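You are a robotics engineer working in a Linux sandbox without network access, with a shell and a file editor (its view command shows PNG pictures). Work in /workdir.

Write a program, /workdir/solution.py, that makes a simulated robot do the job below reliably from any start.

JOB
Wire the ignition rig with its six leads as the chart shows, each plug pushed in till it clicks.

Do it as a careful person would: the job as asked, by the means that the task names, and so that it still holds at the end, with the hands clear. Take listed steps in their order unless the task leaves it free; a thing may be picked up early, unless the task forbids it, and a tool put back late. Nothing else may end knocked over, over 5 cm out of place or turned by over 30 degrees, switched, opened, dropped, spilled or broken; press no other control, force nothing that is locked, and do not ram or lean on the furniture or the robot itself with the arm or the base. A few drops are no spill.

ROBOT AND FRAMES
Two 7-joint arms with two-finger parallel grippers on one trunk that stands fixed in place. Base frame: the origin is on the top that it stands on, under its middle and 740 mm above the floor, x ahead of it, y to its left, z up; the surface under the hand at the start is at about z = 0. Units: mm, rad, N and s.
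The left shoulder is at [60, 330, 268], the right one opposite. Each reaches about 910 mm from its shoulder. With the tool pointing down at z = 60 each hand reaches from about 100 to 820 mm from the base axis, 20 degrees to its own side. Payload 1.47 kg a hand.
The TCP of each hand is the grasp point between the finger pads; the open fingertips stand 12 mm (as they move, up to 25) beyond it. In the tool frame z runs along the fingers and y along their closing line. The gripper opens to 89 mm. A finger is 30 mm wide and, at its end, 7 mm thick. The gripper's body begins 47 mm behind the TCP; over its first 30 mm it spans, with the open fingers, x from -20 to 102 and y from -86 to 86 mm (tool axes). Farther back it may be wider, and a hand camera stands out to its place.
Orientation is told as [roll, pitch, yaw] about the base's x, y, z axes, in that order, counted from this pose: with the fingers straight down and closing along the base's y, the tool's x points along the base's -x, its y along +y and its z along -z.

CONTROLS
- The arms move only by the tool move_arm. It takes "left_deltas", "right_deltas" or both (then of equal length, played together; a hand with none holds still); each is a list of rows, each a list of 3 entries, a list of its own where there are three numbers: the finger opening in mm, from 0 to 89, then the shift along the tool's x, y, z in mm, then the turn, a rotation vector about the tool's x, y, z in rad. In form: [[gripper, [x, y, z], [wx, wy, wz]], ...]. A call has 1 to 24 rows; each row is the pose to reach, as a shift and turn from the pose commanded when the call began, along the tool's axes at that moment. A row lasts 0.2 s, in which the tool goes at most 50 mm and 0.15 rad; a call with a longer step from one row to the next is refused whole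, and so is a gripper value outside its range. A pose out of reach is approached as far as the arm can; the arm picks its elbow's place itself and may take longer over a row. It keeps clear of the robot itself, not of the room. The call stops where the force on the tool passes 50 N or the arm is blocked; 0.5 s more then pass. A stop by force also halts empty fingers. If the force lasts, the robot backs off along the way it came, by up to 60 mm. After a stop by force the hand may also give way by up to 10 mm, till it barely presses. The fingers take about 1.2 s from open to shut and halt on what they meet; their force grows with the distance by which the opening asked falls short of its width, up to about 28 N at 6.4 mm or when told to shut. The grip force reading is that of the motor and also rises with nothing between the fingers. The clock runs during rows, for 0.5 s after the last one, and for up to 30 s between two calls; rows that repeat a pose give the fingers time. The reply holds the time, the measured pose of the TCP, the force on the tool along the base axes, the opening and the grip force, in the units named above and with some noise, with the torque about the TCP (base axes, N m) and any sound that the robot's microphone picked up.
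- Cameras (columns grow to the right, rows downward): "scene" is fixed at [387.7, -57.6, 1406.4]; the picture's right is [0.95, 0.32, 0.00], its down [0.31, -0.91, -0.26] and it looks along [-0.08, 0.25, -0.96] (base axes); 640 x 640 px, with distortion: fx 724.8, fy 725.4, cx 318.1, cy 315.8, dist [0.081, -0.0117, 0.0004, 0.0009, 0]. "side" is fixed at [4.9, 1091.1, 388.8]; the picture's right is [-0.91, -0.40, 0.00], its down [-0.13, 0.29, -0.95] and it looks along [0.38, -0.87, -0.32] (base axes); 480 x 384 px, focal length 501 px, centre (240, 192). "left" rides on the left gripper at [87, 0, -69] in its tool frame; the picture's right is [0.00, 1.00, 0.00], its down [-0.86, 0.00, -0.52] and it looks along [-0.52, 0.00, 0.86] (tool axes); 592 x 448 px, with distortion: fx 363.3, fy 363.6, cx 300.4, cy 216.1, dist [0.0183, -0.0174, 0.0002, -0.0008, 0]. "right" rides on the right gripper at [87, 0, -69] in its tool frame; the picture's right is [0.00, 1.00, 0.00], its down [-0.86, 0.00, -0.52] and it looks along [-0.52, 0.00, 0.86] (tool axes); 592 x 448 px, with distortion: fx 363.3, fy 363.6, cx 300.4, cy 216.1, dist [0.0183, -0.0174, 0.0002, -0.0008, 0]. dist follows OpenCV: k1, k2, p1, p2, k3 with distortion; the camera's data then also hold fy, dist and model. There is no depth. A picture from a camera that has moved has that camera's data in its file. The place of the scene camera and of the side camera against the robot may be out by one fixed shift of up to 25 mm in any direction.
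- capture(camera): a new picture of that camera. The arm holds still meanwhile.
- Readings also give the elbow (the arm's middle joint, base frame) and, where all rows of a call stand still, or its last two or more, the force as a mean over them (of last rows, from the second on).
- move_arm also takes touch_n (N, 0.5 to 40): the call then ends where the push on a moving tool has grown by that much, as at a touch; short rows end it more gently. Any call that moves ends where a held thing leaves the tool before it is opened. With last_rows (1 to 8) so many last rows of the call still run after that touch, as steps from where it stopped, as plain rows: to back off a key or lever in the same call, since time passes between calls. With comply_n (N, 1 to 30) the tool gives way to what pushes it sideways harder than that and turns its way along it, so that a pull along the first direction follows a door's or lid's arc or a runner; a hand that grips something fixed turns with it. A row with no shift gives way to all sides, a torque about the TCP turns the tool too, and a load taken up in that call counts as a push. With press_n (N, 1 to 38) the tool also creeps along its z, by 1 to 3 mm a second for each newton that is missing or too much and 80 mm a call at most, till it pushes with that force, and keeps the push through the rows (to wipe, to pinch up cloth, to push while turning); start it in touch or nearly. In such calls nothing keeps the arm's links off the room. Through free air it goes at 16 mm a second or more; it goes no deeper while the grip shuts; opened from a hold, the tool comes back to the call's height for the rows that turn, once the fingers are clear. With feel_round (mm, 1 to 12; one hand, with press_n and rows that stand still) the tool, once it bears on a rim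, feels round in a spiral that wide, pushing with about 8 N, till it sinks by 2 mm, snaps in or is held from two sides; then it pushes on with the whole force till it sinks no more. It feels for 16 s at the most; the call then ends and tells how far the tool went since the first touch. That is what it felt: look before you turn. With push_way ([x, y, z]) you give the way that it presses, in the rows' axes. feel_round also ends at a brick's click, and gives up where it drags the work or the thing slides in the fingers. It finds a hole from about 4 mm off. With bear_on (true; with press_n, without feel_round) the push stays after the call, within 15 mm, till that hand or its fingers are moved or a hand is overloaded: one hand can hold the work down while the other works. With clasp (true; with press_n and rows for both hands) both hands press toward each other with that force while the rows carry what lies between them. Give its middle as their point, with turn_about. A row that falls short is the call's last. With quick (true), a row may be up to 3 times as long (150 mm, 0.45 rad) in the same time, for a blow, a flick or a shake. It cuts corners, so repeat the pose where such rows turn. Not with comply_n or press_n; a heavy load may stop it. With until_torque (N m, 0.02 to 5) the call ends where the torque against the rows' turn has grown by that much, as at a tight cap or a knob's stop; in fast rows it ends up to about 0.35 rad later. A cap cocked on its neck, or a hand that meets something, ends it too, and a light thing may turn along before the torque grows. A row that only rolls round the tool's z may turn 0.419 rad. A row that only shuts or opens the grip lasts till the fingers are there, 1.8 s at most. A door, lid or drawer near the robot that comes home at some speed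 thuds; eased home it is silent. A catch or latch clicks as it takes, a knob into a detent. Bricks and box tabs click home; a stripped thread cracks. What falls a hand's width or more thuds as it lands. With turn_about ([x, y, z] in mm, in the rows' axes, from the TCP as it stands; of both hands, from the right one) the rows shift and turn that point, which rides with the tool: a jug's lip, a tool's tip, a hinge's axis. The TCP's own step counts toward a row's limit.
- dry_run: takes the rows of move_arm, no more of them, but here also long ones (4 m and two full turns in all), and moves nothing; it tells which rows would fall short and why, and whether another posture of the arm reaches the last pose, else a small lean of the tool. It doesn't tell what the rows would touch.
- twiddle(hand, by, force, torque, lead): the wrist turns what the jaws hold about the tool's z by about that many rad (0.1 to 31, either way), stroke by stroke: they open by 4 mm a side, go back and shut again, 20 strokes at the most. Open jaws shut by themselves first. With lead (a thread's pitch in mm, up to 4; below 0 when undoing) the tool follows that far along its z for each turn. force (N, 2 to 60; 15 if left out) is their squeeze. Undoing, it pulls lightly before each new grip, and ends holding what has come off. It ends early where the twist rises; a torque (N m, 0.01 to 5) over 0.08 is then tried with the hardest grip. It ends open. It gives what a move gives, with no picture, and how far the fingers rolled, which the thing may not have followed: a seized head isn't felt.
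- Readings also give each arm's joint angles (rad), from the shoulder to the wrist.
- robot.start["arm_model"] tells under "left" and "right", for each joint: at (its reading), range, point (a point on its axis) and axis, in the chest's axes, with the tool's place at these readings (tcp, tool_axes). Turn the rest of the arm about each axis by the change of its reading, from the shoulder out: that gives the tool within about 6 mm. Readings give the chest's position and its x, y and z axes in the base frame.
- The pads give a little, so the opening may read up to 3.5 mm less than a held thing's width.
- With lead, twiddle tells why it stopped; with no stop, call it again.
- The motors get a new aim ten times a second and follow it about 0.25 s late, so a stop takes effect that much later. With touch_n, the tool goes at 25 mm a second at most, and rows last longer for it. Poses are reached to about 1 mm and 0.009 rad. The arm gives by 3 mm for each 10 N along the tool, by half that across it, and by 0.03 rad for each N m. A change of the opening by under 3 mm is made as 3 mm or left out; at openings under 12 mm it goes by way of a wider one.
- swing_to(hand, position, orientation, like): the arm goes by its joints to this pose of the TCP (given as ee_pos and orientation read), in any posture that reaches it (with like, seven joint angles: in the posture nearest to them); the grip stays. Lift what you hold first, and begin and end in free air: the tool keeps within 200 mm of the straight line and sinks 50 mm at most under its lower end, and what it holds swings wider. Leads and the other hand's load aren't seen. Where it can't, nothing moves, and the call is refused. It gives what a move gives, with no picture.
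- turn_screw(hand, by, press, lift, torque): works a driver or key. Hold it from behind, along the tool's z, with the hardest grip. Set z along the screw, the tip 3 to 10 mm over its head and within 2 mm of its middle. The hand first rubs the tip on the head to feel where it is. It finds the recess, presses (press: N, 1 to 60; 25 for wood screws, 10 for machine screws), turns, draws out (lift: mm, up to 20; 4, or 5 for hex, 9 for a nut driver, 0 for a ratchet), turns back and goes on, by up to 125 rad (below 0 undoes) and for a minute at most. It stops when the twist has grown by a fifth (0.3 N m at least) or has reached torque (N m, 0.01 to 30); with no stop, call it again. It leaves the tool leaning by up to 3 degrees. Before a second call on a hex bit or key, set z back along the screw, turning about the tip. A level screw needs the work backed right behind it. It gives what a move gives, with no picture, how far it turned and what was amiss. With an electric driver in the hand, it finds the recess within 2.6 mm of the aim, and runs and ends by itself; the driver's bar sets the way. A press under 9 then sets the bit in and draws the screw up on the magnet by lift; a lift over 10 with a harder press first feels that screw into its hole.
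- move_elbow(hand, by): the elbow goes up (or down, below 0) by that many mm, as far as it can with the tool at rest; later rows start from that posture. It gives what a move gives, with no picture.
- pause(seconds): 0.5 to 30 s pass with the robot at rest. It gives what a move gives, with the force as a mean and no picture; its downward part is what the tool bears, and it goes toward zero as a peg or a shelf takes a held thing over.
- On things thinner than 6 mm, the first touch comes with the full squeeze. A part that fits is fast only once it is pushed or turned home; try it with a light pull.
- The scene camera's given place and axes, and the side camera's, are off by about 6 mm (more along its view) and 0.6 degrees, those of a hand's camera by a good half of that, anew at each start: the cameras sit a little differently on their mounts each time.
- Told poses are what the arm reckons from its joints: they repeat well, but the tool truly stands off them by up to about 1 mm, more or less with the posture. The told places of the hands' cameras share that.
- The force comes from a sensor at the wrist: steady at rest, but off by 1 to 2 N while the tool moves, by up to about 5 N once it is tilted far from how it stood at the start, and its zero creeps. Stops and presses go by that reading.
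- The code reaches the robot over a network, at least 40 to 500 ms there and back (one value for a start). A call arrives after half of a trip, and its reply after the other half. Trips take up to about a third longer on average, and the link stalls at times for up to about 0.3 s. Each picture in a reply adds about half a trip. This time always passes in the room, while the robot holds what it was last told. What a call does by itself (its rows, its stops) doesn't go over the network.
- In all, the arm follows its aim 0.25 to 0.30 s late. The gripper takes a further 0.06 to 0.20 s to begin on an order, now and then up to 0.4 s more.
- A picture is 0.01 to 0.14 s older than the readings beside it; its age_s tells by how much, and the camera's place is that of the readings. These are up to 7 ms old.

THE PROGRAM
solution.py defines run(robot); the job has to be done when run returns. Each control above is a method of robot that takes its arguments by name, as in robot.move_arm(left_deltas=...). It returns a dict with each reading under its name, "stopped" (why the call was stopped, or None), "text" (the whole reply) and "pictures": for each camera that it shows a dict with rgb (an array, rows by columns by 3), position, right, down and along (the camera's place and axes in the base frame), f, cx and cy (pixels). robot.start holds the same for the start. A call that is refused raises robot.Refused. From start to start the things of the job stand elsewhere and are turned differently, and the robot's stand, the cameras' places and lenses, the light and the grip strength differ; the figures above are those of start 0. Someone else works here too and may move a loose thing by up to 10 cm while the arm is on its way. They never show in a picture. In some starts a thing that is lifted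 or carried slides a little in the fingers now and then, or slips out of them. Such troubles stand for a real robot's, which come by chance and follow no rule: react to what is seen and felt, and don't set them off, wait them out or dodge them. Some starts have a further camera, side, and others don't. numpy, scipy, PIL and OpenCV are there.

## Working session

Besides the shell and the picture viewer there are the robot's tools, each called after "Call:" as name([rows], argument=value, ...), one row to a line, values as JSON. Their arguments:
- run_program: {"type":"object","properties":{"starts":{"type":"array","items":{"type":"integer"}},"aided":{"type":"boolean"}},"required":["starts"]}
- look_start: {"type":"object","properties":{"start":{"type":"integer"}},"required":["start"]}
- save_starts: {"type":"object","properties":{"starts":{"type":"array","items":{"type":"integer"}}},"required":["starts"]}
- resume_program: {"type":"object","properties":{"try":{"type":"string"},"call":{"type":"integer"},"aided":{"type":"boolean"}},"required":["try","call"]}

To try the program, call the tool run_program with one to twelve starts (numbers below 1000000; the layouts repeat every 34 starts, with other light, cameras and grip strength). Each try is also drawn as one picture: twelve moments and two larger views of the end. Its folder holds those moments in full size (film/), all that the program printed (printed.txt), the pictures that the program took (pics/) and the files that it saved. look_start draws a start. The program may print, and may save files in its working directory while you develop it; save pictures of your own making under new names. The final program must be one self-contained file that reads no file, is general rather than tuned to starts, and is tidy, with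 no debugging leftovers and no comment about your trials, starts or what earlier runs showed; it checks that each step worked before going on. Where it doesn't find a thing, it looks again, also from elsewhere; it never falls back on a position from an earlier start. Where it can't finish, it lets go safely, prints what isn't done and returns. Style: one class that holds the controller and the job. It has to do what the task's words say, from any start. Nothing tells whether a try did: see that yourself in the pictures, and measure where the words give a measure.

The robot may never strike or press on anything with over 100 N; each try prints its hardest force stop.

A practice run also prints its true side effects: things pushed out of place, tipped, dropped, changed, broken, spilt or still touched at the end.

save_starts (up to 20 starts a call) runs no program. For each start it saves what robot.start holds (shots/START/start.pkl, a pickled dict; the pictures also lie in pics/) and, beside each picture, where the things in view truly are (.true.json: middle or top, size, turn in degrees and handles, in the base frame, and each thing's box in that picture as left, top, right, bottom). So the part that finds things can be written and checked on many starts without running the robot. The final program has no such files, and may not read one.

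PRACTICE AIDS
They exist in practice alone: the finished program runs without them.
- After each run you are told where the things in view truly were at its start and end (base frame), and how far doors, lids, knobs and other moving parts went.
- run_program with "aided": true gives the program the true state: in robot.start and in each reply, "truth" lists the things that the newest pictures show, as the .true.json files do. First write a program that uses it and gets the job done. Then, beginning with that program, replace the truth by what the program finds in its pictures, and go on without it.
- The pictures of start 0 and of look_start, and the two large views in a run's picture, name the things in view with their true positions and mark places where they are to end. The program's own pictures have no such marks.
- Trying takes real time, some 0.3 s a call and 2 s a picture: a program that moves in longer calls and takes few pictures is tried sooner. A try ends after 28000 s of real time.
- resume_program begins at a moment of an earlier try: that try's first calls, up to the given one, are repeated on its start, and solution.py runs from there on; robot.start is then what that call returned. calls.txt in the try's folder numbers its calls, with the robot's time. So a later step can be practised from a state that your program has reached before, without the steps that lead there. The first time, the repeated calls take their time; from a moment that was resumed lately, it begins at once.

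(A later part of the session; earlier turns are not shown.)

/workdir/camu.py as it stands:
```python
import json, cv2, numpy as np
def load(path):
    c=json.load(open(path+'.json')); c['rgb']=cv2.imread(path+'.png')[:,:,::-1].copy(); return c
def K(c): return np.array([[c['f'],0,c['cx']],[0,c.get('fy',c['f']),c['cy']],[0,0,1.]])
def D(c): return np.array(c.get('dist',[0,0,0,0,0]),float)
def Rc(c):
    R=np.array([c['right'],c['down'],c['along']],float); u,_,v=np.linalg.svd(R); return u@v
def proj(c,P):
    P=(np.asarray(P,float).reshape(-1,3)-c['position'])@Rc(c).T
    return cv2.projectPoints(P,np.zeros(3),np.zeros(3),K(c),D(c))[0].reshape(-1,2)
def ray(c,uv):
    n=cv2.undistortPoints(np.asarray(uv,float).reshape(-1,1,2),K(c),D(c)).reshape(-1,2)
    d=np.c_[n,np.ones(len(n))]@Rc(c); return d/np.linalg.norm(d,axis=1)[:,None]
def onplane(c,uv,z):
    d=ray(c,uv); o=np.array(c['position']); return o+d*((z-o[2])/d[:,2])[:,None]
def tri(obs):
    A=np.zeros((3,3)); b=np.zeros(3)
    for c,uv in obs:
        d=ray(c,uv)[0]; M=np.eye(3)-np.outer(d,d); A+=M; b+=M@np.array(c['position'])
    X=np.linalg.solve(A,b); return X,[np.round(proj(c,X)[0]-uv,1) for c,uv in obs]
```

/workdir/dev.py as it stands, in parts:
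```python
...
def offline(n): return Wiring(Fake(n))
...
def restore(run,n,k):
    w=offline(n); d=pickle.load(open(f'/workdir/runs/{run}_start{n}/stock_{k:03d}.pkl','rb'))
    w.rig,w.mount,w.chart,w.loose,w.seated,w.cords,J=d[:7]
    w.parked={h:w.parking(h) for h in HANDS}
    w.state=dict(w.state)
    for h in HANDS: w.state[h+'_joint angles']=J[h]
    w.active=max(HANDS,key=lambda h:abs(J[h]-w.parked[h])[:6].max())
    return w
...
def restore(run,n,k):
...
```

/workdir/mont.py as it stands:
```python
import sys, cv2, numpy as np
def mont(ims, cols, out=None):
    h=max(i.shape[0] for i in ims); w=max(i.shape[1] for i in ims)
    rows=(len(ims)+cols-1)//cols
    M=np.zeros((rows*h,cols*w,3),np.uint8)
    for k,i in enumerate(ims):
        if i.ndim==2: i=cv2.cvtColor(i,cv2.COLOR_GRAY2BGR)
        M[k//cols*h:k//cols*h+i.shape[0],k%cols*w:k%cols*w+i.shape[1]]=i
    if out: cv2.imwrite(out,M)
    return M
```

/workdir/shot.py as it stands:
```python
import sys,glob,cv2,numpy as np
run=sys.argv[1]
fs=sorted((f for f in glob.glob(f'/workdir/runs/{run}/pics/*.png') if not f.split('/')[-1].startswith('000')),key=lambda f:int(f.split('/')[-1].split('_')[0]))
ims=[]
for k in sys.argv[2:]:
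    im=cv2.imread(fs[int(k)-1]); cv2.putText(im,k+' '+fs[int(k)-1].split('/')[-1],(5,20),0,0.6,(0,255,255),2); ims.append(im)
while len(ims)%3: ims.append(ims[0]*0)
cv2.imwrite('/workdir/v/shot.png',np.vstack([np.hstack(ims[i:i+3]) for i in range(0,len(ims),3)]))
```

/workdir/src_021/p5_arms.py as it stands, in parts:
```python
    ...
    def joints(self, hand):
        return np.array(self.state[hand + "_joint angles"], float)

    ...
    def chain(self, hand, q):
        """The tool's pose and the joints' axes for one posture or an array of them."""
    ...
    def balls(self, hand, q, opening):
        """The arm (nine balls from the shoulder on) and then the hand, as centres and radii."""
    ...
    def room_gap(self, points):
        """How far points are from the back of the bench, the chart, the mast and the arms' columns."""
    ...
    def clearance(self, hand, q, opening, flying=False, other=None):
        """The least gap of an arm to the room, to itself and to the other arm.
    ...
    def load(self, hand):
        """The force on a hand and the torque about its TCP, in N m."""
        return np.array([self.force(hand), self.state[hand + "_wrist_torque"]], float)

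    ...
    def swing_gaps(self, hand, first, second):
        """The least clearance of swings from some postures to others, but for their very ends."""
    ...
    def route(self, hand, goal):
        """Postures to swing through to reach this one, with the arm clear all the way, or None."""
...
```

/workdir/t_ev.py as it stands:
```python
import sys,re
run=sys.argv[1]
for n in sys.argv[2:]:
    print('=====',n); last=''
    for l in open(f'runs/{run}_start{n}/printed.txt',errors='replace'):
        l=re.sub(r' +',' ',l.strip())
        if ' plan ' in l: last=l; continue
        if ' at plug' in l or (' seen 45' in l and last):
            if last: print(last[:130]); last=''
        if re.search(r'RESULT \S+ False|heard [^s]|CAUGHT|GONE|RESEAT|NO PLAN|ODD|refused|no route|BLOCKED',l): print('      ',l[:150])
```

```bash
cd /workdir; cp -r src src_023; python t_ev.py 023 128 162 118 152 119 153 107 141 105 139 116 133 | cut -c1-170
```

```text
===== 128
34.3 plan left orange [ 87. -306. 7.] to [ 212. -272. 9.] slant 90 lean 0 twist -64 back 33 height 50 cost 3.3 (hold 0.5)
102.7 plan right orange [ 208. -268. 7.] to C slant 35 lean 0 twist -20 back 22 height 110 cost 1.7 (hold 0.5) HOIST [ 151. -301. 
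263.4 plan right orange [ 19. -50. 41.] to C slant 35 lean -0 twist 0 back 22 height 110 cost 0.0 (hold 0.0) HOIST [ 124. -303. 8.
       288.7 heard pop
389.4 plan left orange [ 114. -284. 7.] to 4 slant 45 lean 0 twist 120 back 24 height 110 cost 1.9 (hold 1.0)
478.6 plan left orange [ 9. -272. 7.] to [ -11. -384. 9.] slant -90 lean 0 twist 43 back 22 height 50 cost 4.3 (hold 1.1)
538.9 plan left orange [ -12. -384. 7.] to D slant 35 lean 0 twist 20 back 22 height 110 cost 0.5 (hold 0.5)
667.3 plan left orange [ 21. -250. 7.] to [ 194. -306. 9.] slant 90 lean 0 twist 76 back 33 height 50 cost 3.1 (hold 0.5)
725.0 plan left orange [ 191. -308. 7.] to 3 slant 45 lean -0 twist 120 back 24 height 125 cost 1.4 (hold 0.8)
===== 162
76.7 plan left orange [ 131. -333. 7.] to [ 202. -275. 9.] slant -90 lean 0 twist -22 back 33 height 50 cost 3.2 (hold 0.5)
135.7 plan left orange [ 202. -274. 7.] to C slant -65 lean -0 twist 50 back 30 height 110 cost 5.4 (hold 1.8)
240.3 plan left orange [ 19. -50. 41.] to C slant 35 lean 0 twist 0 back 22 height 110 cost 0.0 (hold 0.0) HOIST [ 71. -312. 7.]
       262.8 heard pop
351.5 plan left orange [ 87. -320. 8.] to 4 slant 45 lean -0 twist -20 back 24 height 110 cost 1.6 (hold 0.8)
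457.7 plan left orange [ 26. -284. 8.] to [ 16. -314. 10.] slant 90 lean -0 twist -8 back 82 height 50 cost 3.5 (hold 0.5)
505.9 plan left orange [ 10. -301. 8.] to [ -36. -257. 10.] slant -90 lean 0 twist 9 back 22 height 50 cost 5.8 (hold 1.5)
556.8 plan left orange [ 26. -334. 8.] to D slant 45 lean -0 twist 0 back 24 height 110 cost 0.8 (hold 0.8)
627.6 plan left orange [ -32. -268. 8.] to 3 slant -55 lean 0 twist -120 back 28 height 110 cost 2.5 (hold 1.9)
===== 118
27.7 plan right orange [ -8. -276. 7.] to [-211. -344. 9.] slant -90 lean 0 twist 53 back 33 height 50 cost 2.3 (hold 0.5)
101.5 plan right orange [ 141. -285. 7.] to C slant 45 lean 0 twist 40 back 24 height 110 cost 0.9 (hold 0.8)
182.2 plan right orange [ 144. -284. 7.] to 4 slant 55 lean 0 twist -80 back 28 height 110 cost 1.6 (hold 1.3)
255.4 plan right orange [ 39. -233. 7.] to D slant 35 lean 0 twist -140 back 22 height 110 cost 1.8 (hold 0.5) HOIST [-237. -253. 
382.4 plan right orange [-254. -227. 7.] to 3 slant 45 lean -0 twist 0 back 24 height 110 cost 2.2 (hold 0.8)
===== 152
28.8 plan right orange [ -8. -276. 7.] to [-211. -344. 9.] slant -90 lean 0 twist 53 back 33 height 50 cost 2.3 (hold 0.5)
103.8 plan right orange [ 141. -285. 7.] to C slant 45 lean 0 twist 40 back 24 height 110 cost 0.9 (hold 0.8)
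187.2 plan right orange [ 144. -284. 7.] to 4 slant 55 lean 0 twist -80 back 28 height 110 cost 1.6 (hold 1.3)
292.6 plan right orange [ 39. -232. 7.] to D slant 35 lean -0 twist -140 back 22 height 110 cost 1.7 (hold 0.5) HOIST [-237. -253.
480.4 plan right orange [-255. -221. 7.] to 3 slant 55 lean -0 twist 10 back 28 height 110 cost 2.5 (hold 1.3)
===== 119
24.2 plan right orange [ -9. -298. 6.] to C slant 35 lean 0 twist -140 back 22 height 110 cost 1.7 (hold 0.5) HOIST [ 42. -311. 6.
158.2 plan left orange [ 0. -295. 7.] to 4 slant 45 lean 0 twist -50 back 24 height 110 cost 1.4 (hold 0.8)
244.1 plan left orange [ 139. -241. 7.] to D slant 35 lean -0 twist 20 back 22 height 110 cost 0.5 (hold 0.5)
324.0 plan left orange [ 177. -269. 7.] to 3 slant 35 lean -0 twist 50 back 22 height 110 cost 1.0 (hold 0.9)
===== 153
28.4 plan left orange [ 140. -241. 7.] to C slant 35 lean -0 twist -100 back 22 height 110 cost 1.0 (hold 0.5) HOIST [ 96. -280. 7
155.0 plan left orange [ 34. -263. 7.] to 4 slant 55 lean 0 twist -60 back 28 height 110 cost 1.0 (hold 0.9)
247.5 plan left orange [ 20. -282. 7.] to D slant 45 lean 0 twist -70 back 24 height 110 cost 1.2 (hold 0.9)
331.5 plan left orange [ -16. -289. 7.] to 3 slant 45 lean -0 twist 200 back 24 height 122 cost 5.5 (hold 1.3)
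       420.7 CAUGHT 0 0 0 [298.6 267.3 142.1]
       425.5 CAUGHT -40 0 0 [298.1 267. 152.6]
       431.1 CAUGHT 0 40 0 [317.1 292.4 126.2]
===== 107
34.4 plan left orange [ 85. -264. 7.] to C slant -65 lean -0 twist 10 back 30 height 110 cost 3.5 (hold 1.8) HOIST [ -48. -312. 7.
216.8 plan left orange [ -31. -341. 7.] to 4 slant 45 lean 0 twist 30 back 24 height 110 cost 2.1 (hold 1.4)
       240.9 ODD STOP ['stopped in row 3 (left hand): the held thing left the tool; the commanded pose is now the measured one'] [0. 0. 0.1] [-101.15 -130.7 
       240.9 RESULT 4 False 0.0
261.4 plan left orange [ -18. -337. 7.] to [ 96. -305. 9.] slant 90 lean 0 twist 22 back 82 height 50 cost 4.0 (hold 1.0)
314.6 plan left orange [ 97. -304. 7.] to 4 slant 45 lean 0 twist 120 back 24 height 110 cost 1.4 (hold 0.9)
399.2 plan left orange [ 42. -298. 7.] to D slant -75 lean 0 twist 160 back 32 height 110 cost 4.1 (hold 2.5)
500.1 plan left orange [ -6. -302. 7.] to 3 slant 45 lean -0 twist 180 back 24 height 129 cost 2.6 (hold 1.4)
       546.3 ODD STOP ['stopped in row 6 (left hand): the held thing left the tool; the commanded pose is now the measured one'] [ 0. 0. -0.4] [-39.39 18.6 0
       546.3 LANE BLOCKED
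       556.0 RESULT 3 False 0.0
576.4 plan right orange [-104. -63. 23.] to [ -16. -358. 9.] slant 90 lean 0 twist 101 back 178 height 129 cost 8.2 (hold 2.1)
641.3 plan right orange [-104. -63. 21.] to [ 161. -360. 9.] slant -90 lean 0 twist -151 back 178 height 129 cost 11.1 (hold 2.9)
719.5 plan right orange [-103. -63. 22.] to [ 45. -336. 9.] slant -90 lean -0 twist 88 back 106 height 129 cost 8.1 (hold 0.9)
769.5 plan right orange [-104. -63. 21.] to [ 105. -336. 9.] slant 90 lean 0 twist -102 back 106 height 110 cost 10.0 (hold 1.5)
821.3 plan right orange [ 19. -150. 41.] to D slant 35 lean 0 twist -50 back 22 height 110 cost 1.0 (hold 0.8) HOIST [-165. 59. 7.
       845.3 heard pop
948.5 plan right orange [-151. -92. 8.] to [ 207. -342. 9.] slant -70 lean -0 twist 94 back 31 height 124 cost 10.9 (hold 2.7)
       1016.8 no route right [ 0.79 -0.39 0.29 2.32 -0.3 1.2 1.14] [-0.16 -0.95 0. 2.15 0. 1.95 1.14]
       1016.8 no route right [ 0.79 -0.39 0.29 2.32 -0.3 1.2 1.14] [-0.16 -0.95 0. 2.15 0. 1.95 1.14]
       1016.8 no route right [ 0.79 -0.39 0.29 2.32 -0.3 1.2 1.14] [-0.16 -0.95 0. 2.15 0. 1.95 1.14]
1016.8 plan right orange [ 199. -315. 7.] to [ 154. -348. 9.] slant -90 lean 0 twist -72 back 33 height 50 cost 9.7 (hold 0.5)
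       1076.5 no route right [ 0.87 -0.37 0.28 2.3 -0.3 1.23 1.21] [-0.16 -0.95 0. 2.15 0. 1.95 1.21]
       1076.5 no route right [ 0.87 -0.37 0.28 2.3 -0.3 1.23 1.21] [-0.16 -0.95 0. 2.15 0. 1.95 1.21]
1076.5 plan right orange [ 151. -321. 7.] to 3 slant 35 lean 0 twist 0 back 22 height 131 cost 2.4 (hold 0.6)
===== 141
23.6 plan left orange [ 44. -295. 6.] to [ -35. -264. 8.] slant -90 lean 0 twist 58 back 33 height 50 cost 4.5 (hold 0.5)
79.0 plan right orange [ -34. -265. 7.] to C slant 35 lean -0 twist -20 back 22 height 110 cost 2.1 (hold 0.5) HOIST [-101. -276. 
224.2 plan right orange [ -29. -287. 7.] to 4 slant 45 lean 0 twist 70 back 24 height 110 cost 2.2 (hold 1.2)
304.4 plan left orange [ 85. -264. 7.] to D slant -65 lean 0 twist 180 back 30 height 110 cost 4.2 (hold 1.8)
       349.0 ODD STOP ['left hand out of reach, approached as far as the arm can: row 6 (row 6: the arm would meet the other arm; short by 6.0 mm and 0.0 rad
       349.0 LANE BLOCKED
391.8 plan left orange [ 120. -247. 7.] to [ 161. -360. 9.] slant 70 lean 0 twist 6 back 31 height 50 cost 3.4 (hold 0.7)
442.9 plan left orange [ 152. -346. 7.] to 3 slant 35 lean 0 twist 80 back 22 height 110 cost 1.2 (hold 0.5)
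===== 105
36.1 plan left orange [ 35. -295. 7.] to C slant -65 lean 0 twist 30 back 30 height 110 cost 2.1 (hold 1.8) HOIST [ -19. -311. 7.]
178.2 plan left orange [ -26. -337. 7.] to 4 slant 35 lean 0 twist 30 back 22 height 110 cost 1.0 (hold 0.6)
271.2 plan left orange [ 201. -203. 7.] to [ 13. -299. 9.] slant -90 lean -0 twist 53 back 33 height 50 cost 2.7 (hold 0.5)
335.7 plan left orange [ 13. -298. 7.] to D slant 45 lean 0 twist 60 back 24 height 110 cost 1.0 (hold 0.8)
428.4 plan right orange [ 252. -169. 7.] to [ 210. -287. 9.] slant -90 lean 0 twist -42 back 106 height 50 cost 4.3 (hold 1.4)
516.8 plan right orange [ 213. -279. 7.] to 3 slant 35 lean 0 twist 50 back 22 height 121 cost 0.9 (hold 0.5)
===== 139
33.1 plan left orange [ 35. -295. 7.] to C slant -65 lean 0 twist 30 back 30 height 110 cost 2.1 (hold 1.8) HOIST [ -19. -311. 7.]
164.6 plan left orange [ -22. -336. 7.] to 4 slant 35 lean -0 twist 30 back 22 height 110 cost 1.0 (hold 0.6)
250.2 plan left orange [ 201. -203. 7.] to [ -12. -301. 9.] slant -90 lean 0 twist 56 back 33 height 50 cost 2.7 (hold 0.5)
310.2 plan left orange [ -11. -300. 7.] to D slant 35 lean 0 twist 50 back 22 height 110 cost 0.7 (hold 0.5)
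395.2 plan right orange [ 251. -171. 7.] to [ 210. -287. 9.] slant -90 lean 0 twist -40 back 106 height 50 cost 4.3 (hold 1.4)
477.5 plan right orange [ 212. -278. 8.] to 3 slant 35 lean 0 twist 50 back 22 height 122 cost 0.9 (hold 0.5)
===== 116
24.0 plan left orange [ 13. -281. 6.] to C slant -65 lean 0 twist 10 back 30 height 110 cost 3.3 (hold 1.8) HOIST [ 96. -305. 6.]
179.1 plan left orange [ 92. -329. 7.] to 4 slant 35 lean 0 twist -10 back 22 height 110 cost 1.4 (hold 1.0)
       286.2 swing refused: it found no way there; nothing moved
286.2 plan right orange [ 259. -248. 7.] to D slant 45 lean -0 twist 100 back 24 height 110 cost 3.3 (hold 0.8)
370.3 plan left orange [ 206. -219. 7.] to 3 slant 45 lean 0 twist 50 back 24 height 110 cost 1.6 (hold 0.9)
===== 133
25.2 plan left orange [ 7. -272. 7.] to C slant 45 lean -0 twist 30 back 24 height 110 cost 2.0 (hold 0.8) HOIST [ -48. -312. 7.]
144.0 plan left orange [ -47. -327. 7.] to 4 slant 45 lean -0 twist -10 back 24 height 110 cost 0.8 (hold 0.8)
221.9 plan left orange [ 195. -210. 7.] to D slant 35 lean 0 twist 20 back 22 height 110 cost 0.5 (hold 0.5)
302.4 plan left orange [ 229. -236. 7.] to 3 slant 35 lean 0 twist 40 back 22 height 110 cost 2.0 (hold 0.9)
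```

```bash
cd /workdir; sed -n 150,288p src/p5_arms.py; grep -n -B6 -A3 "no route" runs/023_start107/printed.txt | cut -c1-220 | head -60
```

```text
            spin = Rotation.from_matrix(tool.T @ axes).as_rotvec()
            last = min(spin, spin - 2 * np.pi * self.unit(spin), key=lambda other: np.linalg.norm(other - last))
            rows.append([float(self.opening[hand]), ((place - position) @ tool).tolist(), last.tolist()])
        return rows

    def in_reach(self, hand, poses):
        reply = self.robot.dry_run(**{hand + "_deltas": self.rows(hand, poses)})
        if "short" in reply["text"]: self.note("   dry run:", reply["text"])  #DBG
        return "short" not in reply["text"]

    def play(self, hand, poses, opening=None, **options):
        """Moves a hand through poses that are a row apart; returns why it stopped, or None."""
        if opening is not None:
            self.opening[hand] = opening
        for first in range(0, len(poses), 24):
            rows = self.rows(hand, poses[first:first + 24])
            self.take_in(self.robot.move_arm(**{hand + "_deltas": rows}, **options))
            self.aim[hand] = poses[first + len(rows) - 1]
            (position, tool), (wanted, axes) = self.pose(hand), self.aim[hand]
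            short = ("commanded pose" in self.state["text"] or (tool * axes).sum() < 2.99
                     or np.linalg.norm(position - wanted) > 4 + np.linalg.norm(self.force(hand)))
            if self.state["stopped"] or short: self.note("   stop:" if "as was asked" in self.state["text"] else "   ODD STOP", [l[:40 if "as was asked" in l else 400] for l in self.state["text"].split("\n") if not l.startswith(("left_", "left j", "right_", "right j", "chest", "time", "heard"))], self.force(hand), position - wanted, self.joints(hand))  #DBG
            if self.state["stopped"] or short:
                self.aim[hand] = position, tool
                return self.state["stopped"] or "fell short"
        return None

    def move(self, hand, *ends, step=30.0, **options):
        """Moves a hand straight to one pose after another."""
        poses = [self.aim[hand]]
        for end in ends:
            poses += self.line(poses[-1], end, step)
        return self.play(hand, poses[1:], **options)

    def shift(self, hand, by, **options):
        return self.move(hand, (self.aim[hand][0] + by, self.aim[hand][1]), **options)

    def grip(self, hand, opening):
        self.play(hand, [self.aim[hand]], opening)
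        return self.state[hand + "_gripper_width"]

    def swing_gaps(self, hand, first, second):
        """The least clearance of swings from some postures to others, but for their very ends."""
        first, second = np.broadcast_arrays(first, second)
        shares = np.linspace(0, 1, 19)[:, None]
        q = first[..., None, :] + shares * (second - first)[..., None, :]
        tcp = self.chain(hand, q).tcp
        strays = np.linalg.norm(tcp - tcp[..., :1, :] - shares * (tcp[..., -1:, :] - tcp[..., :1, :]), axis=-1).max(-1)
        sinks = tcp[..., [0, -1], 2].min(-1) - tcp[..., 2].min(-1)
        gaps = self.clearance(hand, q, self.opening[hand], flying=True)
        allowed = np.minimum(gaps[..., :1] - 3 + 200 * shares[:, 0], gaps[..., -1:] - 3 + 200 * shares[::-1, 0])
        return np.where((strays < 180) & (sinks < 40), (gaps - np.minimum(allowed, 30)).min(-1), -np.inf)

    def route(self, hand, goal):
        """Postures to swing through to reach this one, with the arm clear all the way, or None."""
        start = self.joints(hand)
        if self.swing_gaps(hand, start, goal) >= 0:
            return [goal]
        random = np.random.default_rng(0)
        shares = random.uniform(-0.25, 1.25, (240, 1)) + random.normal(0, 0.12, (240, 7))
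        vias = start + np.clip(shares, 0, 1) * (goal - start)
        folded = FOLDED + random.normal(0, 0.25, (240, 7)) + vias * [1, 0, 0, 0, 0, 0, 1]
        vias += random.uniform(0, 1, (240, 1)) * (folded - vias)
        vias = vias[(self.joint_room(hand, vias) > 0.1) & (self.clearance(hand, vias, self.opening[hand], True) > 30)]
        nodes = np.r_[[start], vias, [goal]]
        lengths = np.linalg.norm(nodes[:, None] - nodes, axis=-1) + 1
        checked = np.zeros(len(nodes), bool)
        cost, before = np.r_[0, np.full(len(nodes) - 1, np.inf)], np.zeros(len(nodes), int)
        arrives = self.swing_gaps(hand, nodes, goal) >= 0
        for _ in range(30):
            rank = np.where(checked, np.inf, cost + lengths[:, -1] + 2 * ~arrives)
            here = np.argmin(rank)
            if not np.isfinite(rank[here]):
                break
            if arrives[here]:
                path = [goal]
                while here:
                    path, here = [nodes[here]] + path, before[here]
                return path
            checked[here] = True
            better = np.flatnonzero(cost[here] + lengths[here] < cost)
            better = better[self.swing_gaps(hand, nodes[here], nodes[better]) >= 0]
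            cost[better], before[better] = cost[here] + lengths[here, better], here
        return None

    def swing(self, hand, q, pose=None):
        arm = self.chain(hand, q)
        position, tool = (arm.tcp, arm.tool) if pose is None else pose
        try:
            self.take_in(self.robot.swing_to(
                hand=hand, position=position.tolist(), like=q.tolist(),
                orientation=Rotation.from_matrix(tool @ TOOL_AT_REST).as_euler("xyz").tolist()))
        except self.robot.Refused as refusal:
            self.note("   swing refused:", refusal)  #DBG
            return False
        self.note("   swing", hand, q.round(2), "off", (self.joints(hand) - q).round(2), self.state["stopped"] or "")  #DBG
        self.aim[hand] = self.pose(hand) if self.state["stopped"] else (position, tool)
        return not self.state["stopped"]

    def glide(self, hand, pose, like=None):
        """Takes the empty hand straight to a pose, if that is clear and ends near the posture like."""
        poses = self.line(self.aim[hand], pose, 40)
        positions, tools = map(np.array, zip(*poses))
        start = self.joints(hand)[None]
        q, room, gap = self.rehearse(hand, start, positions[None], tools[None], self.opening[hand], flying=True)
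        least = self.clearance(hand, np.r_[start, q], self.opening[hand], True).min() - 3
        if room[0] < 0.05 or gap[0] < min(least, 20) or (like is not None and abs(q[0] - like).max() > 0.25):
            return False
        return self.play(hand, poses) is None

    def travel(self, hand, q, pose=None):
        """Takes the empty hand to a posture (and exactly to its pose, if given)."""
        if pose is not None and self.glide(hand, pose, q):
            return True
        for _ in range(6):
            path = self.route(hand, q)
            if path is None or not self.swing(hand, path[0], pose if len(path) == 1 else None):
                if path is None: self.note("   no route", hand, self.joints(hand), q.round(2))  #DBG
                return False
            if len(path) == 1:
                return True
        return False

    def parking(self, hand):
        """The folded posture that keeps an arm farthest from the work."""
        q = np.tile(PARKED, (25, 1))
        q[:, 0] = np.linspace(-1.9, 1.9, 25)
        centres, radii = self.balls(hand, q, WIDE_OPEN)
        work = self.from_rig([(x, y, 400) for x in (-150, 0) for y in range(-400, 401, 100)])
        away = -(1 / np.linalg.norm(centres[:, 3:11, None] - work, axis=-1) ** 4).sum((1, 2))
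        gaps = (self.room_gap(centres[:, 3:]) - radii[3:]).min(-1)
        first = np.argmin(abs(q[:, 0] - self.joints(hand)[0]) + 10 * (gaps < 30))
        open_way = [gaps[min(i, first):max(i, first) + 1].min() >= 30 for i in range(len(q))]
        return q[np.argmax(np.where(open_way, away, -np.inf))]

    def park(self, hand):
        goal = np.r_[self.parked[hand][:6], np.clip(self.joints(hand)[6], -1.5, 1.5)]
        return abs(self.joints(hand) - goal)[:6].max() < 0.3 or self.travel(hand, goal)

343-1016.8    seated D [ 0.01  0.13 -0.02] 0.91 3 0
344-1016.8    plug orange [ 198.7 -315.3    7.5] az 34 pitch -0 support 0.94
345-1016.8    cord [array([ 199., -315.,    7.]), array([  19., -150.,   41.])] score 0.70 top 77
346-1016.8    cord [array([-150., -157.,    7.]), array([-191., -166.,    7.])] score 0.67 top 7
347-1016.8    cord [array([ 19., -50.,  41.]), array([-57., -42.,  41.])] score 0.62 top 96
348-1016.8 plan left orange [ 199. -315.    7.] to 3 slant -65 lean 0 twist 30 back 30 height 121 cost 2.9 (hold 1.8)
349:1016.8    no route right [ 0.79 -0.39  0.29  2.32 -0.3   1.2   1.14] [-0.16 -0.95  0.    2.15  0.    1.95  1.14]
350-1016.8 plan left orange [ 199. -315.    7.] to 3 slant -65 lean 0 twist 110 back 30 height 121 cost 3.2 (hold 1.8)
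351:1016.8    no route right [ 0.79 -0.39  0.29  2.32 -0.3   1.2   1.14] [-0.16 -0.95  0.    2.15  0.    1.95  1.14]
352-1016.8 plan left orange [ 199. -315.    7.] to 3 slant -65 lean 0 twist 60 back 30 height 121 cost 3.5 (hold 1.8)
353:1016.8    no route right [ 0.79 -0.39  0.29  2.32 -0.3   1.2   1.14] [-0.16 -0.95  0.    2.15  0.    1.95  1.14]
354-1016.8 plan right orange [ 199. -315.    7.] to [ 154. -348.    9.] slant -90 lean 0 twist -72 back 33 height 50 cost 9.7 (hold 0.5)
355-1031.1    swing right [-0.07 -0.61  0.57  2.82  0.41  0.89 -2.8 ] off [ 0.05  0.02 -0.06  0.   -0.05 -0.02  0.04] 
356-1035.2    seen 45 [-0.07  0.    0.77] [-0.    0.29] support 0.85 2 pic 102
--
366-1076.5    seated D [ 0.2   0.39 -0.38] 0.91 3 0
367-1076.5    plug orange [ 150.7 -321.1    7.5] az 33 pitch 0 support 0.94
368-1076.5    cord [array([ 151., -321.,    7.]), array([  19., -150.,   41.])] score 0.68 top 71
369-1076.5    cord [array([-150., -157.,    7.]), array([-191., -166.,    7.])] score 0.67 top 7
370-1076.5    cord [array([-57., -42.,  41.]), array([ 19., -50.,  41.])] score 0.64 top 106
371-1076.5 plan left orange [ 151. -321.    7.] to 3 slant 35 lean 0 twist 10 back 22 height 131 cost 1.5 (hold 0.6)
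372:1076.5    no route right [ 0.87 -0.37  0.28  2.3  -0.3   1.23  1.21] [-0.16 -0.95  0.    2.15  0.    1.95  1.21]
373-1076.5 plan left orange [ 151. -321.    7.] to 3 slant 45 lean 0 twist 20 back 24 height 131 cost 1.8 (hold 0.8)
374:1076.5    no route right [ 0.87 -0.37  0.28  2.3  -0.3   1.23  1.21] [-0.16 -0.95  0.    2.15  0.    1.95  1.21]
375-1076.5 plan right orange [ 151. -321.    7.] to 3 slant 35 lean 0 twist 0 back 22 height 131 cost 2.4 (hold 0.6)
376-1086.0    swing right [ 1.6  -0.54  0.05  3.06 -0.97  1.21  2.5 ] off [ 0.    0.01  0.   -0.   -0.01  0.    0.01] 
377-1090.0    seen 45 [ 0.33 -0.    0.43] [0.   0.38] support 0.88 2 pic 108
```

```bash
cd /workdir; cat src/p6_look.py
```

```text
    # ------------------------------------------------------------- looking

    def capture(self, camera):
        self.shots = getattr(self, "shots", 0) + 1  #DBG
        reply = self.robot.capture(camera=camera)
        self.truth = reply.get("truth", [])  #DBG
        self.heard += reply.get("heard", "")
        return self.make_view(camera, reply["pictures"][camera])

    def use(self, hand):
        """Makes this the working hand, with the other one out of its way."""
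        if not self.park(HANDS[hand == "left"]):
            return False
        self.active = hand
        return True

    def look_plans(self, target, toward, distance):
        """Ways to take three pictures of a place from about this direction, the easiest first."""
        first, second = self.across(toward)
        ring = self.heading(np.arange(6) * np.pi / 3)[:, :2]
        offsets = np.r_[[(0, 0)], 110 * ring, 220 * ring]
        offsets, rolls = np.repeat(offsets, 8, 0), np.tile(np.arange(8) * np.pi / 4, len(offsets))
        corners = rolls[:, None] + np.arange(3) * 2 * np.pi / 3
        spread = offsets[:, None] + 75 * self.heading(corners)[..., :2]
        eyes = target + distance * toward + spread @ [first, second]
        down = (self.heading(rolls)[:, :2] @ [first, second])[:, None]
        along = self.unit(self.unit(target - eyes) + 0.1 * down)
        right = self.unit(np.cross(down, along))
        tools = np.stack([right, np.cross(along, right), along], -1) @ CAMERA_AXES
        positions = eyes - tools @ CAMERA_IN_TOOL
        plans = []
        for hand in HANDS:
            q, index = self.postures(hand, positions[:, 0], tools[:, 0])
            other = self.parked[HANDS[hand == "left"]]
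            _, room, gap = self.rehearse(hand, q, positions[index], tools[index], WIDE_OPEN, True, other)
            cost = (np.linalg.norm(offsets[index], axis=1) / 110 + 0.3 * np.linalg.norm(q - self.joints(hand), axis=1)
                    + 1.5 * (hand != self.active) + 3 * np.maximum(0.4 - room, 0) + np.maximum(50 - gap, 0) / 25)
            plans += [Item(hand=hand, q=q[i], poses=list(zip(positions[index[i]], tools[index[i]])), cost=cost[i])
                      for i in np.flatnonzero((room > 0.08) & (gap > 15))]
        return sorted(plans, key=lambda plan: plan.cost)

    def look(self, target, toward=UP, distance=350.0, hands=HANDS):
        """Pictures of a place from one of the hands; none if it can't be seen."""
        plans = self.look_plans(np.asarray(target, float), self.unit(toward), distance)
        for plan in [plan for plan in plans if plan.hand in hands][:12:3]:
            hand = plan.hand
            self.note("look", hand, self.to_rig(target).round(), "cost %.1f" % plan.cost)  #DBG
            if not self.use(hand) or not self.travel(hand, plan.q, plan.poses[0]):
                continue
            if self.opening[hand] != WIDE_OPEN:
                self.grip(hand, WIDE_OPEN)
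            views = [self.capture(hand)]
            for pose in plan.poses[1:]:
                if self.glide(hand, pose):
                    views.append(self.capture(hand))
            if len(views) > 1:
                self.refine(views)
                return views
        return []

    def calibrate(self, hands):
        """Looks at the rig, to know where it stands as this hand's camera sees it."""
        for place in ((0, 0, 40), (-30, 90, 40), (-30, -90, 40)):
            views, before = self.look(self.from_rig(place), distance=310, hands=hands), (self.rig, self.mount)
            if views and not self.sightings:
                self.rig = max((self.search_rig(view) for view in views), key=lambda found: found[0])[1]
            for reach in (22, 6, 2):
                sightings = list(filter(None, (self.sight_marks(view, reach) for view in views)))
                self.fit_rig(self.sightings + sightings)
            self.note("rig", self.rig, [len(seen.places) for seen in sightings], self.mount)  #DBG
            if sum(len(seen.places) for seen in sightings) > 22:
                self.sightings += sightings
                return True
            self.rig, self.mount = before
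        return False

    def calibrated(self, hand):
        """The number of pictures that the mount of this hand's camera is fitted to."""
        return sum(seen.view.name == hand for seen in self.sightings)

    def refine(self, views):
        """Betters the calibration with further pictures, till there are plenty."""
        if views and 0 < self.calibrated(views[0].name) < 30:
            sightings = filter(None, (self.sight_marks(view, 4) for view in views))
            self.sightings += [seen for seen in sightings if len(seen.places) > 2]
            self.fit_rig(self.sightings)
            self.note("   refined", self.rig * [1, 1, 1, 1000], self.mount[views[0].name] * [1, 1, 1, 1000, 1000, 1000])  #DBG

    def true_up(self, view):
        """Corrects the place and axes of one picture by the rig's marks in it; tells whether there were enough."""
        seen, mount, scale = self.sight_marks(view, 4), self.mount[view.name], np.repeat([1.2, 0.004], 3)
        if seen is None or len(seen.places) < 3:
            return False

        def misses(x):
            errors = self.project(view, self.from_rig(seen.places), mount + x * scale) - seen.pixels
            return np.r_[errors.ravel() / 0.3, x]

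        eye, axes = self.placed(view, mount + scale * least_squares(misses, np.zeros(6), loss="cauchy").x)
        view.told_axes = self.turn(mount[3:]) @ axes
        view.told_eye = eye - mount[:3] @ view.told_axes
        return True

    def in_sight(self, views, point):
        """Whether two of the pictures or more would show a thing at this point."""
        around = point + 18 * np.r_[np.eye(3)[:2], -np.eye(3)[:2]]
        return sum(self.sample(self.colour_maps(view, "orange").known, self.project(view, around)).min() > 0.5
                   for view in views) >= 2

    def survey(self, target, toward=UP):
        """Looks at a place and brings what is known of the plugs and cords there up to date."""
        views = self.look(target, toward)
        if views and not self.calibrated(views[0].name) and not self.calibrate([views[0].name]):
            return []
        if views:
            self.take_stock(views)
        return views

    def check_seats(self, views):
        """Strikes off the seated plugs that these pictures show to be gone, and a pop for each."""
        for socket, plug in list(self.seated.items()):
            fit = self.fit_plug(views, plug.colour, plug.front, plug.axis, trust=(3, 0.05))
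            bare = sum(self.find_mark(view, self.rig_marks()[socket], 2, 0.7) is not None for view in views)
            if fit.views: self.note("   seated", socket, fit.front - plug.front, "%.2f" % fit.support, fit.views, bare)  #DBG
            missed = fit.views > 1 and fit.support < (0.1 if "pop" in self.heard else 0.02)
            if missed or (bare > 1 and fit.support < 0.5):
                self.note("   GONE", socket)  #DBG
                del self.seated[socket]
                self.heard = self.heard.replace("pop", "", 1)

    def take_stock(self, views):
        """Finds the loose plugs and the cords in these pictures; what they can't show stays as it was known."""
        self.check_seats(views)
        found = [plug for colour in PIN_LENGTH for plug in self.find_plugs(views, colour)
                 if self.in_sight(views, self.middle(plug))]
        for (index, plug), old in itertools.product(enumerate(found), self.loose):
            if plug.colour == old.colour and np.linalg.norm(plug.front - old.front) < 6 and plug.axis @ old.axis > 0.98:
                vars(old).update(vars(plug))
                found[index] = old
        self.loose = found + [old for old in self.loose if not self.in_sight(views, self.middle(old))
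                              and all(np.linalg.norm(self.middle(old) - self.middle(new)) > 12 for new in found)]
        joined = [(plug, self.seated[self.circuit[socket]]) for socket, plug in self.seated.items()
                  if self.circuit[socket] in self.seated]
        ends = [plug for socket, plug in self.seated.items() if self.circuit[socket] not in self.seated]
        cords = [cord for plug, other in joined if self.in_sight(views, self.middle(plug))
                 for cord in self.trace_cord(views, plug, [other])]
        for plug in ends + found:
            if self.in_sight(views, self.middle(plug)):
                others = [other for other in self.loose + ends if other is not plug and other.colour == plug.colour]
                cords += self.trace_cord(views, plug, others)
        for cord in self.cords:
            cord.score *= 0.8 if any(self.in_sight(views, self.middle(end)) for end in cord.ends) else 1
        known = self.loose + list(self.seated.values())
        cords += [cord for cord in self.cords if all(self.holds(known, end) for end in cord.ends)]
        self.cords = []
        for cord in sorted(cords, key=lambda cord: -cord.score):
            if cord.score > 0.3 and not any(self.holds(other.ends, end) for other in self.cords for end in cord.ends):
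                self.cords.append(cord)
        for plug in found: self.note("   plug", plug.colour, self.to_rig(plug.front).round(1), "az %.0f pitch %.0f" % (np.degrees(np.arctan2(plug.axis[1], plug.axis[0]) - self.rig[3]), np.degrees(np.arcsin(-plug.axis[2]))), "support %.2f" % plug.support)  #DBG
        for cord in self.cords: self.note("   cord", [self.to_rig(end.front).round() for end in cord.ends], "score %.2f top %.0f" % (cord.score, cord.points[:, 2].max()))  #DBG
        import pickle; pickle.dump((self.rig, self.mount, self.chart, self.loose, self.seated, self.cords, {h: self.joints(h) for h in HANDS}, self.circuit, self.failures, self.spent), open("stock_%03d.pkl" % self.shots, "wb"))  #DBG

    @staticmethod
    def holds(things, thing):
        return any(thing is other for other in things)
```

```bash
cd /workdir; ls shots | tr '\n' ' '; ls runs/023_start107 | tr '\n' ' '; cat > t_route.py <<'E'
from dev import *
import os,shutil
w=offline(73)
d=pickle.load(open('runs/023_start107/stock_100.pkl','rb')) if os.path.exists('runs/023_start107/stock_100.pkl') else None
E
```

```text
0 1 10 100 11 12 13 14 15 16 17 18 19 2 20 21 22 23 24 25 26 27 28 29 3 30 31 32 33 36 4 42 43 44 46 47 48 49 5 50 51 52 53 54 55 56 57 58 59 6 60 61 62 63 64 66 68 69 7 70 71 73 74 76 77 79 8 80 81 82 84 85 86 88 9 91 92 93 94 95 96 99 calls.txt film film.png hand_013.pkl hand_014.pkl hand_015.pkl hand_038.pkl hand_039.pkl hand_040.pkl hand_047.pkl hand_048.pkl hand_049.pkl hand_056.pkl hand_057.pkl hand_089.pkl hand_090.pkl hand_091.pkl hand_110.pkl hand_111.pkl hand_112.pkl pics printed.txt solution.py stock_009.pkl stock_018.pkl stock_021.pkl stock_024.pkl stock_030.pkl stock_034.pkl stock_043.pkl stock_052.pkl stock_060.pkl stock_067.pkl stock_071.pkl stock_074.pkl stock_077.pkl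 stock_081.pkl stock_085.pkl stock_094.pkl stock_100.pkl stock_106.pkl stock_115.pkl stock_118.pkl 
```

Call:
save_starts(starts=[107])

```text
shots/107: start.pkl, pics/000_scene.true.json, pics/000_right.true.json, pics/000_left.true.json, pics/000_side.true.json
```

```bash
cd /workdir; cat > t_route.py <<'E'
from dev import *
w=restore('023',107,100); w.note=lambda *a:None
print(w.joints('left'),w.joints('right'),w.parked)
w.opening={'left':89,'right':89}
h='right'; s=w.joints(h); g=np.r_[w.parked[h][:6],s[6]]
for t in np.linspace(0,1,11):
    q=s+t*(g-s); c,r=w.balls(h,q,89)
    pl,sz=w.balls('left',w.joints('left'),89)
    ap=np.linalg.norm(c[:,None]-pl,axis=-1)-r[:,None]-sz
    rg=w.room_gap(c[2:])-r[2:]
    print('%.1f'%t,w.chain(h,q).tcp.round(),'clear %.0f'%w.clearance(h,q,89,True),'room %.0f (%d)'%(rg.min(),rg.argmin()+2),'apart %.0f'%ap.min())
print(w.swing_gaps(h,s,g)); print(w.route(h,g))
E
python t_route.py
```

```text
[-0.92 -0.95 -0.01  2.15 -0.01  1.95  0.41] [ 0.79 -0.39  0.29  2.32 -0.3   1.2   1.14] {'left': array([-0.95, -0.95,  0.  ,  2.15,  0.  ,  1.95,  0.  ]), 'right': array([ 0.  , -0.95,  0.  ,  2.15,  0.  ,  1.95,  0.  ])}
0.0 [291. -39. 274.] clear 69 room 69 (2) apart 178
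0.1 [309. -76. 295.] clear 69 room 69 (2) apart 217
0.2 [ 321. -113.  315.] clear 69 room 69 (2) apart 248
0.3 [ 325. -150.  333.] clear 69 room 69 (2) apart 279
0.4 [ 324. -186.  351.] clear 69 room 69 (2) apart 307
0.5 [ 317. -219.  367.] clear 53 room 53 (23) apart 326
0.6 [ 304. -249.  382.] clear 35 room 35 (23) apart 342
0.7 [ 287. -276.  396.] clear 23 room 23 (23) apart 352
0.8 [ 267. -298.  409.] clear 19 room 19 (23) apart 343
0.9 [ 243. -317.  420.] clear 20 room 20 (23) apart 333
1.0 [ 217. -330.  430.] clear 28 room 28 (23) apart 321
-11.49190730653197
[array([ 0.73, -0.61,  0.54,  2.19, -0.19,  1.52,  1.2 ]), array([ 0.  , -0.95,  0.  ,  2.15,  0.  ,  1.95,  1.14])]
```

```bash
cd /workdir; awk '$1>=556 && $1<=830' runs/023_start107/printed.txt | grep -v "seated\|refined\|press" | cut -c1-200 | head -90; python shot.py 023_start107 58 59 60 65 66 67
```

```text
 556.0 RESULT 3 False 0.0
 567.1 look left [-12. -73.  34.] cost 0.5
 576.4    plug orange [-103.8  -63.2   23. ] az 36 pitch -15 support 0.93
 576.4    plug red [-153.5  165.6    6.9] az -92 pitch -0 support 0.84
 576.4    plug blue [-149.9 -156.9    6.9] az 102 pitch 0 support 0.90
 576.4    plug blue [-190.9 -165.5    6.9] az 102 pitch -0 support 0.90
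 576.4    cord [array([-191., -166.,    7.]), array([-150., -157.,    7.])] score 0.84 top 7
 576.4    cord [array([-57., -42.,  41.]), array([ 19., -50.,  41.])] score 0.56 top 104
 576.4    cord [array([  19., -150.,   41.]), array([-104.,  -63.,   23.])] score 0.46 top 98
 576.4 plan right orange [-104.  -63.   23.] to [ -16. -358.    9.] slant 90 lean 0 twist 101 back 178 height 129 cost 8.2 (hold 2.1)
 587.5    swing left [-0.95 -0.95  0.    2.15  0.    1.95  0.39] off [ 0.03 -0.   -0.01  0.   -0.01  0.    0.02] 
 587.5 look right [ 0.  0. 40.] cost 3.2
 590.4    swing right [ 0.07 -0.61  0.44  2.21 -0.06  1.81 -0.09] off [ 0.01  0.01 -0.01 -0.   -0.    0.    0.  ] 
 594.0    swing right [ 0.38 -0.3   0.65  2.32 -0.24  0.69  2.04] off [-0.03 -0.01  0.03  0.    0.02 -0.   -0.01] 
 598.5 rig [409.71 155.43  -0.5   -0.79] [21, 19, 19] {'left': array([-1.92,  0.98, -4.31, -0.  , -0.  ,  0.  ]), 'right': array([ 2.02,  3.35,  3.82,  0.01, -0.  ,  0.  ])}
 603.9    swing right [ 0.75 -0.21  0.17  2.04  0.05  1.01  1.39] off [-0.05 -0.    0.04 -0.    0.01  0.   -0.01] 
 607.2    swing right [ 1.32  0.08 -0.    2.2   0.    0.86  0.11] off [-0.08 -0.    0.08  0.   -0.01  0.    0.01] 
 616.6    at plug [0.25 0.14 0.02] [ 0.3 -0.3  0.4]
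 618.4    width 0.0 22.4
 632.1 look right [-104.  -63.   12.] cost 1.3
 634.3    swing right [ 0.48 -0.07  0.65  2.12 -0.01  0.72  0.37] off [ 0.    0.   -0.   -0.    0.01  0.01 -0.  ] 
 641.3    plug orange [-104.3  -63.    20.9] az 37 pitch -14 support 0.95
 641.3    plug blue [-190.9 -165.8    7.2] az 102 pitch -0 support 0.87
 641.3    plug blue [-150.  -157.2    7.2] az 102 pitch 0 support 0.82
 641.3    cord [array([-191., -166.,    7.]), array([-150., -157.,    7.])] score 0.84 top 7
 641.3    cord [array([-57., -42.,  41.]), array([ 19., -50.,  41.])] score 0.45 top 104
 641.3    cord [array([  19., -150.,   41.]), array([-104.,  -63.,   21.])] score 0.37 top 98
 641.3 plan right orange [-104.  -63.   21.] to [ 161. -360.    9.] slant -90 lean 0 twist -151 back 178 height 129 cost 11.1 (hold 2.9)
 654.5    swing right [ 0.86  0.19  0.27  1.49 -0.36  1.32 -0.52] off [-0.02  0.    0.03 -0.   -0.    0.   -0.  ] 
 658.2    swing right [ 0.8   0.08  0.53  2.22 -0.06  0.85 -2.84] off [-0.07  0.01  0.07 -0.   -0.01  0.01  0.01] 
 667.8    at plug [ 0.13 -0.03  0.23] [-0.1 -0.6  0.5]
 669.4    width 0.0 22.6
 683.4 look right [-104.  -63.   11.] cost 1.4
 696.0    plug orange [-103.8  -63.8   22.7] az 36 pitch -15 support 0.94
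 696.0    plug orange [  3.3 244.2   7.4] az -69 pitch -0 support 0.82
 696.0    plug red [-195.3  166.5    7.4] az -92 pitch 0 support 0.86
 696.0    plug red [-152.4  192.     7.4] az 89 pitch 3 support 0.88
 696.0    plug blue [-149.7 -157.2    7.4] az 102 pitch 0 support 0.88
 696.0    plug blue [-190.7 -165.9    7.4] az 102 pitch 0 support 0.87
 696.0    cord [array([-150., -157.,    7.]), array([-191., -166.,    7.])] score 0.83 top 7
 696.0    cord [array([-57., -42.,  41.]), array([ 19., -50.,  41.])] score 0.36 top 104
 696.0 look right [  60. -310.    0.] cost 0.6
 710.3    plug blue [-190.4 -165.9    7.4] az 102 pitch 0 support 0.84
 710.3    plug blue [-149.4 -157.3    7.4] az 102 pitch 0 support 0.85
 710.3    cord [array([-190., -166.,    7.]), array([-149., -157.,    7.])] score 0.82 top 9
 710.3    cord [array([-57., -42.,  41.]), array([ 19., -50.,  41.])] score 0.36 top 104
 710.3 look right [-130. -260.    0.] cost 0.3
 714.9    swing right [ 0.82 -0.44 -0.05  2.53  0.7   1.16 -1.91] off [-0. -0.  0.  0. -0. -0. -0.] 
 719.5    plug orange [-103.5  -63.4   21.9] az 37 pitch -13 support 0.93
 719.5    plug blue [-149.4 -156.9    7.4] az 102 pitch 0 support 0.87
 719.5    plug blue [-190.4 -165.7    7.4] az 102 pitch 0 support 0.87
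 719.5    cord [array([-149., -157.,    7.]), array([-190., -166.,    7.])] score 0.87 top 7
 719.5    cord [array([-103.,  -63.,   22.]), array([  19., -150.,   41.])] score 0.51 top 107
 719.5    cord [array([-57., -42.,  41.]), array([ 19., -50.,  41.])] score 0.36 top 104
 719.5 plan right orange [-103.  -63.   22.] to [  45. -336.    9.] slant -90 lean -0 twist 88 back 106 height 129 cost 8.1 (hold 0.9)
 735.6    swing right [ 1.33  0.27 -0.11  1.88  0.04  0.99  2.1 ] off [-0.03 -0.    0.03  0.   -0.01 -0.    0.  ] 
 745.2    at plug [ 0.31  0.23 -0.26] [ 0.  -0.3  0.2]
 746.7    width 0.0 22.3
 759.5 look right [-103.  -63.   11.] cost 1.6
 762.8    swing right [ 0.48 -0.07  0.65  2.12 -0.01  0.71  0.37] off [ 0.04  0.   -0.04 -0.   -0.   -0.   -0.  ] 
 769.5    plug orange [-103.9  -62.9   21.5] az 37 pitch -14 support 0.91
 769.5    plug blue [-190.5 -165.7    7.4] az 102 pitch 0 support 0.87
 769.5    plug blue [-149.6 -157.1    7.4] az 102 pitch 0 support 0.86
 769.5    cord [array([-191., -166.,    7.]), array([-150., -157.,    7.])] score 0.84 top 7
 769.5    cord [array([-104.,  -63.,   21.]), array([  19., -150.,   41.])] score 0.41 top 107
 769.5 plan right orange [-104.  -63.   21.] to [ 105. -336.    9.] slant 90 lean 0 twist -102 back 106 height 110 cost 10.0 (hold 1.5)
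 783.1    swing right [ 0.9   0.21  0.24  1.46 -0.34  1.32  0.72] off [-0.01  0.    0.01  0.   -0.   -0.    0.01] 
 785.6    swing right [ 1.33  0.34 -0.03  1.91  0.01  0.89  1.22] off [ 0.    0.   -0.01 -0.01 -0.    0.01 -0.  ] 
 795.0    at plug [ 0.84 -0.01  0.6 ] [ 0.  -0.6  0.9]
 796.8    width 0.0 20.7
 812.0 look right [-104.  -63.   11.] cost 1.5
 814.2    swing right [ 0.48 -0.07  0.65  2.12 -0.01  0.71  0.37] off [ 0.01  0.   -0.01 -0.    0.   -0.   -0.  ] 
 821.3    plug orange [-104.   -62.9   20.4] az 37 pitch -13 support 0.93
 821.3    plug blue [-189.9 -165.     9. ] az 100 pitch -3 support 0.86
 821.3    plug blue [-149.6 -156.9    7.4] az 102 pitch 0 support 0.86
 821.3    cord [array([-150., -157.,    7.]), array([-190., -165.,    9.])] score 0.84 top 7
 821.3    cord [array([-104.,  -63.,   20.]), array([  19., -150.,   41.])] score 0.33 top 107
 821.3 plan right orange [  19. -150.   41.] to D slant 35 lean 0 twist -50 back 22 height 110 cost 1.0 (hold 0.8) HOIST [-165.   59.    7.]
```

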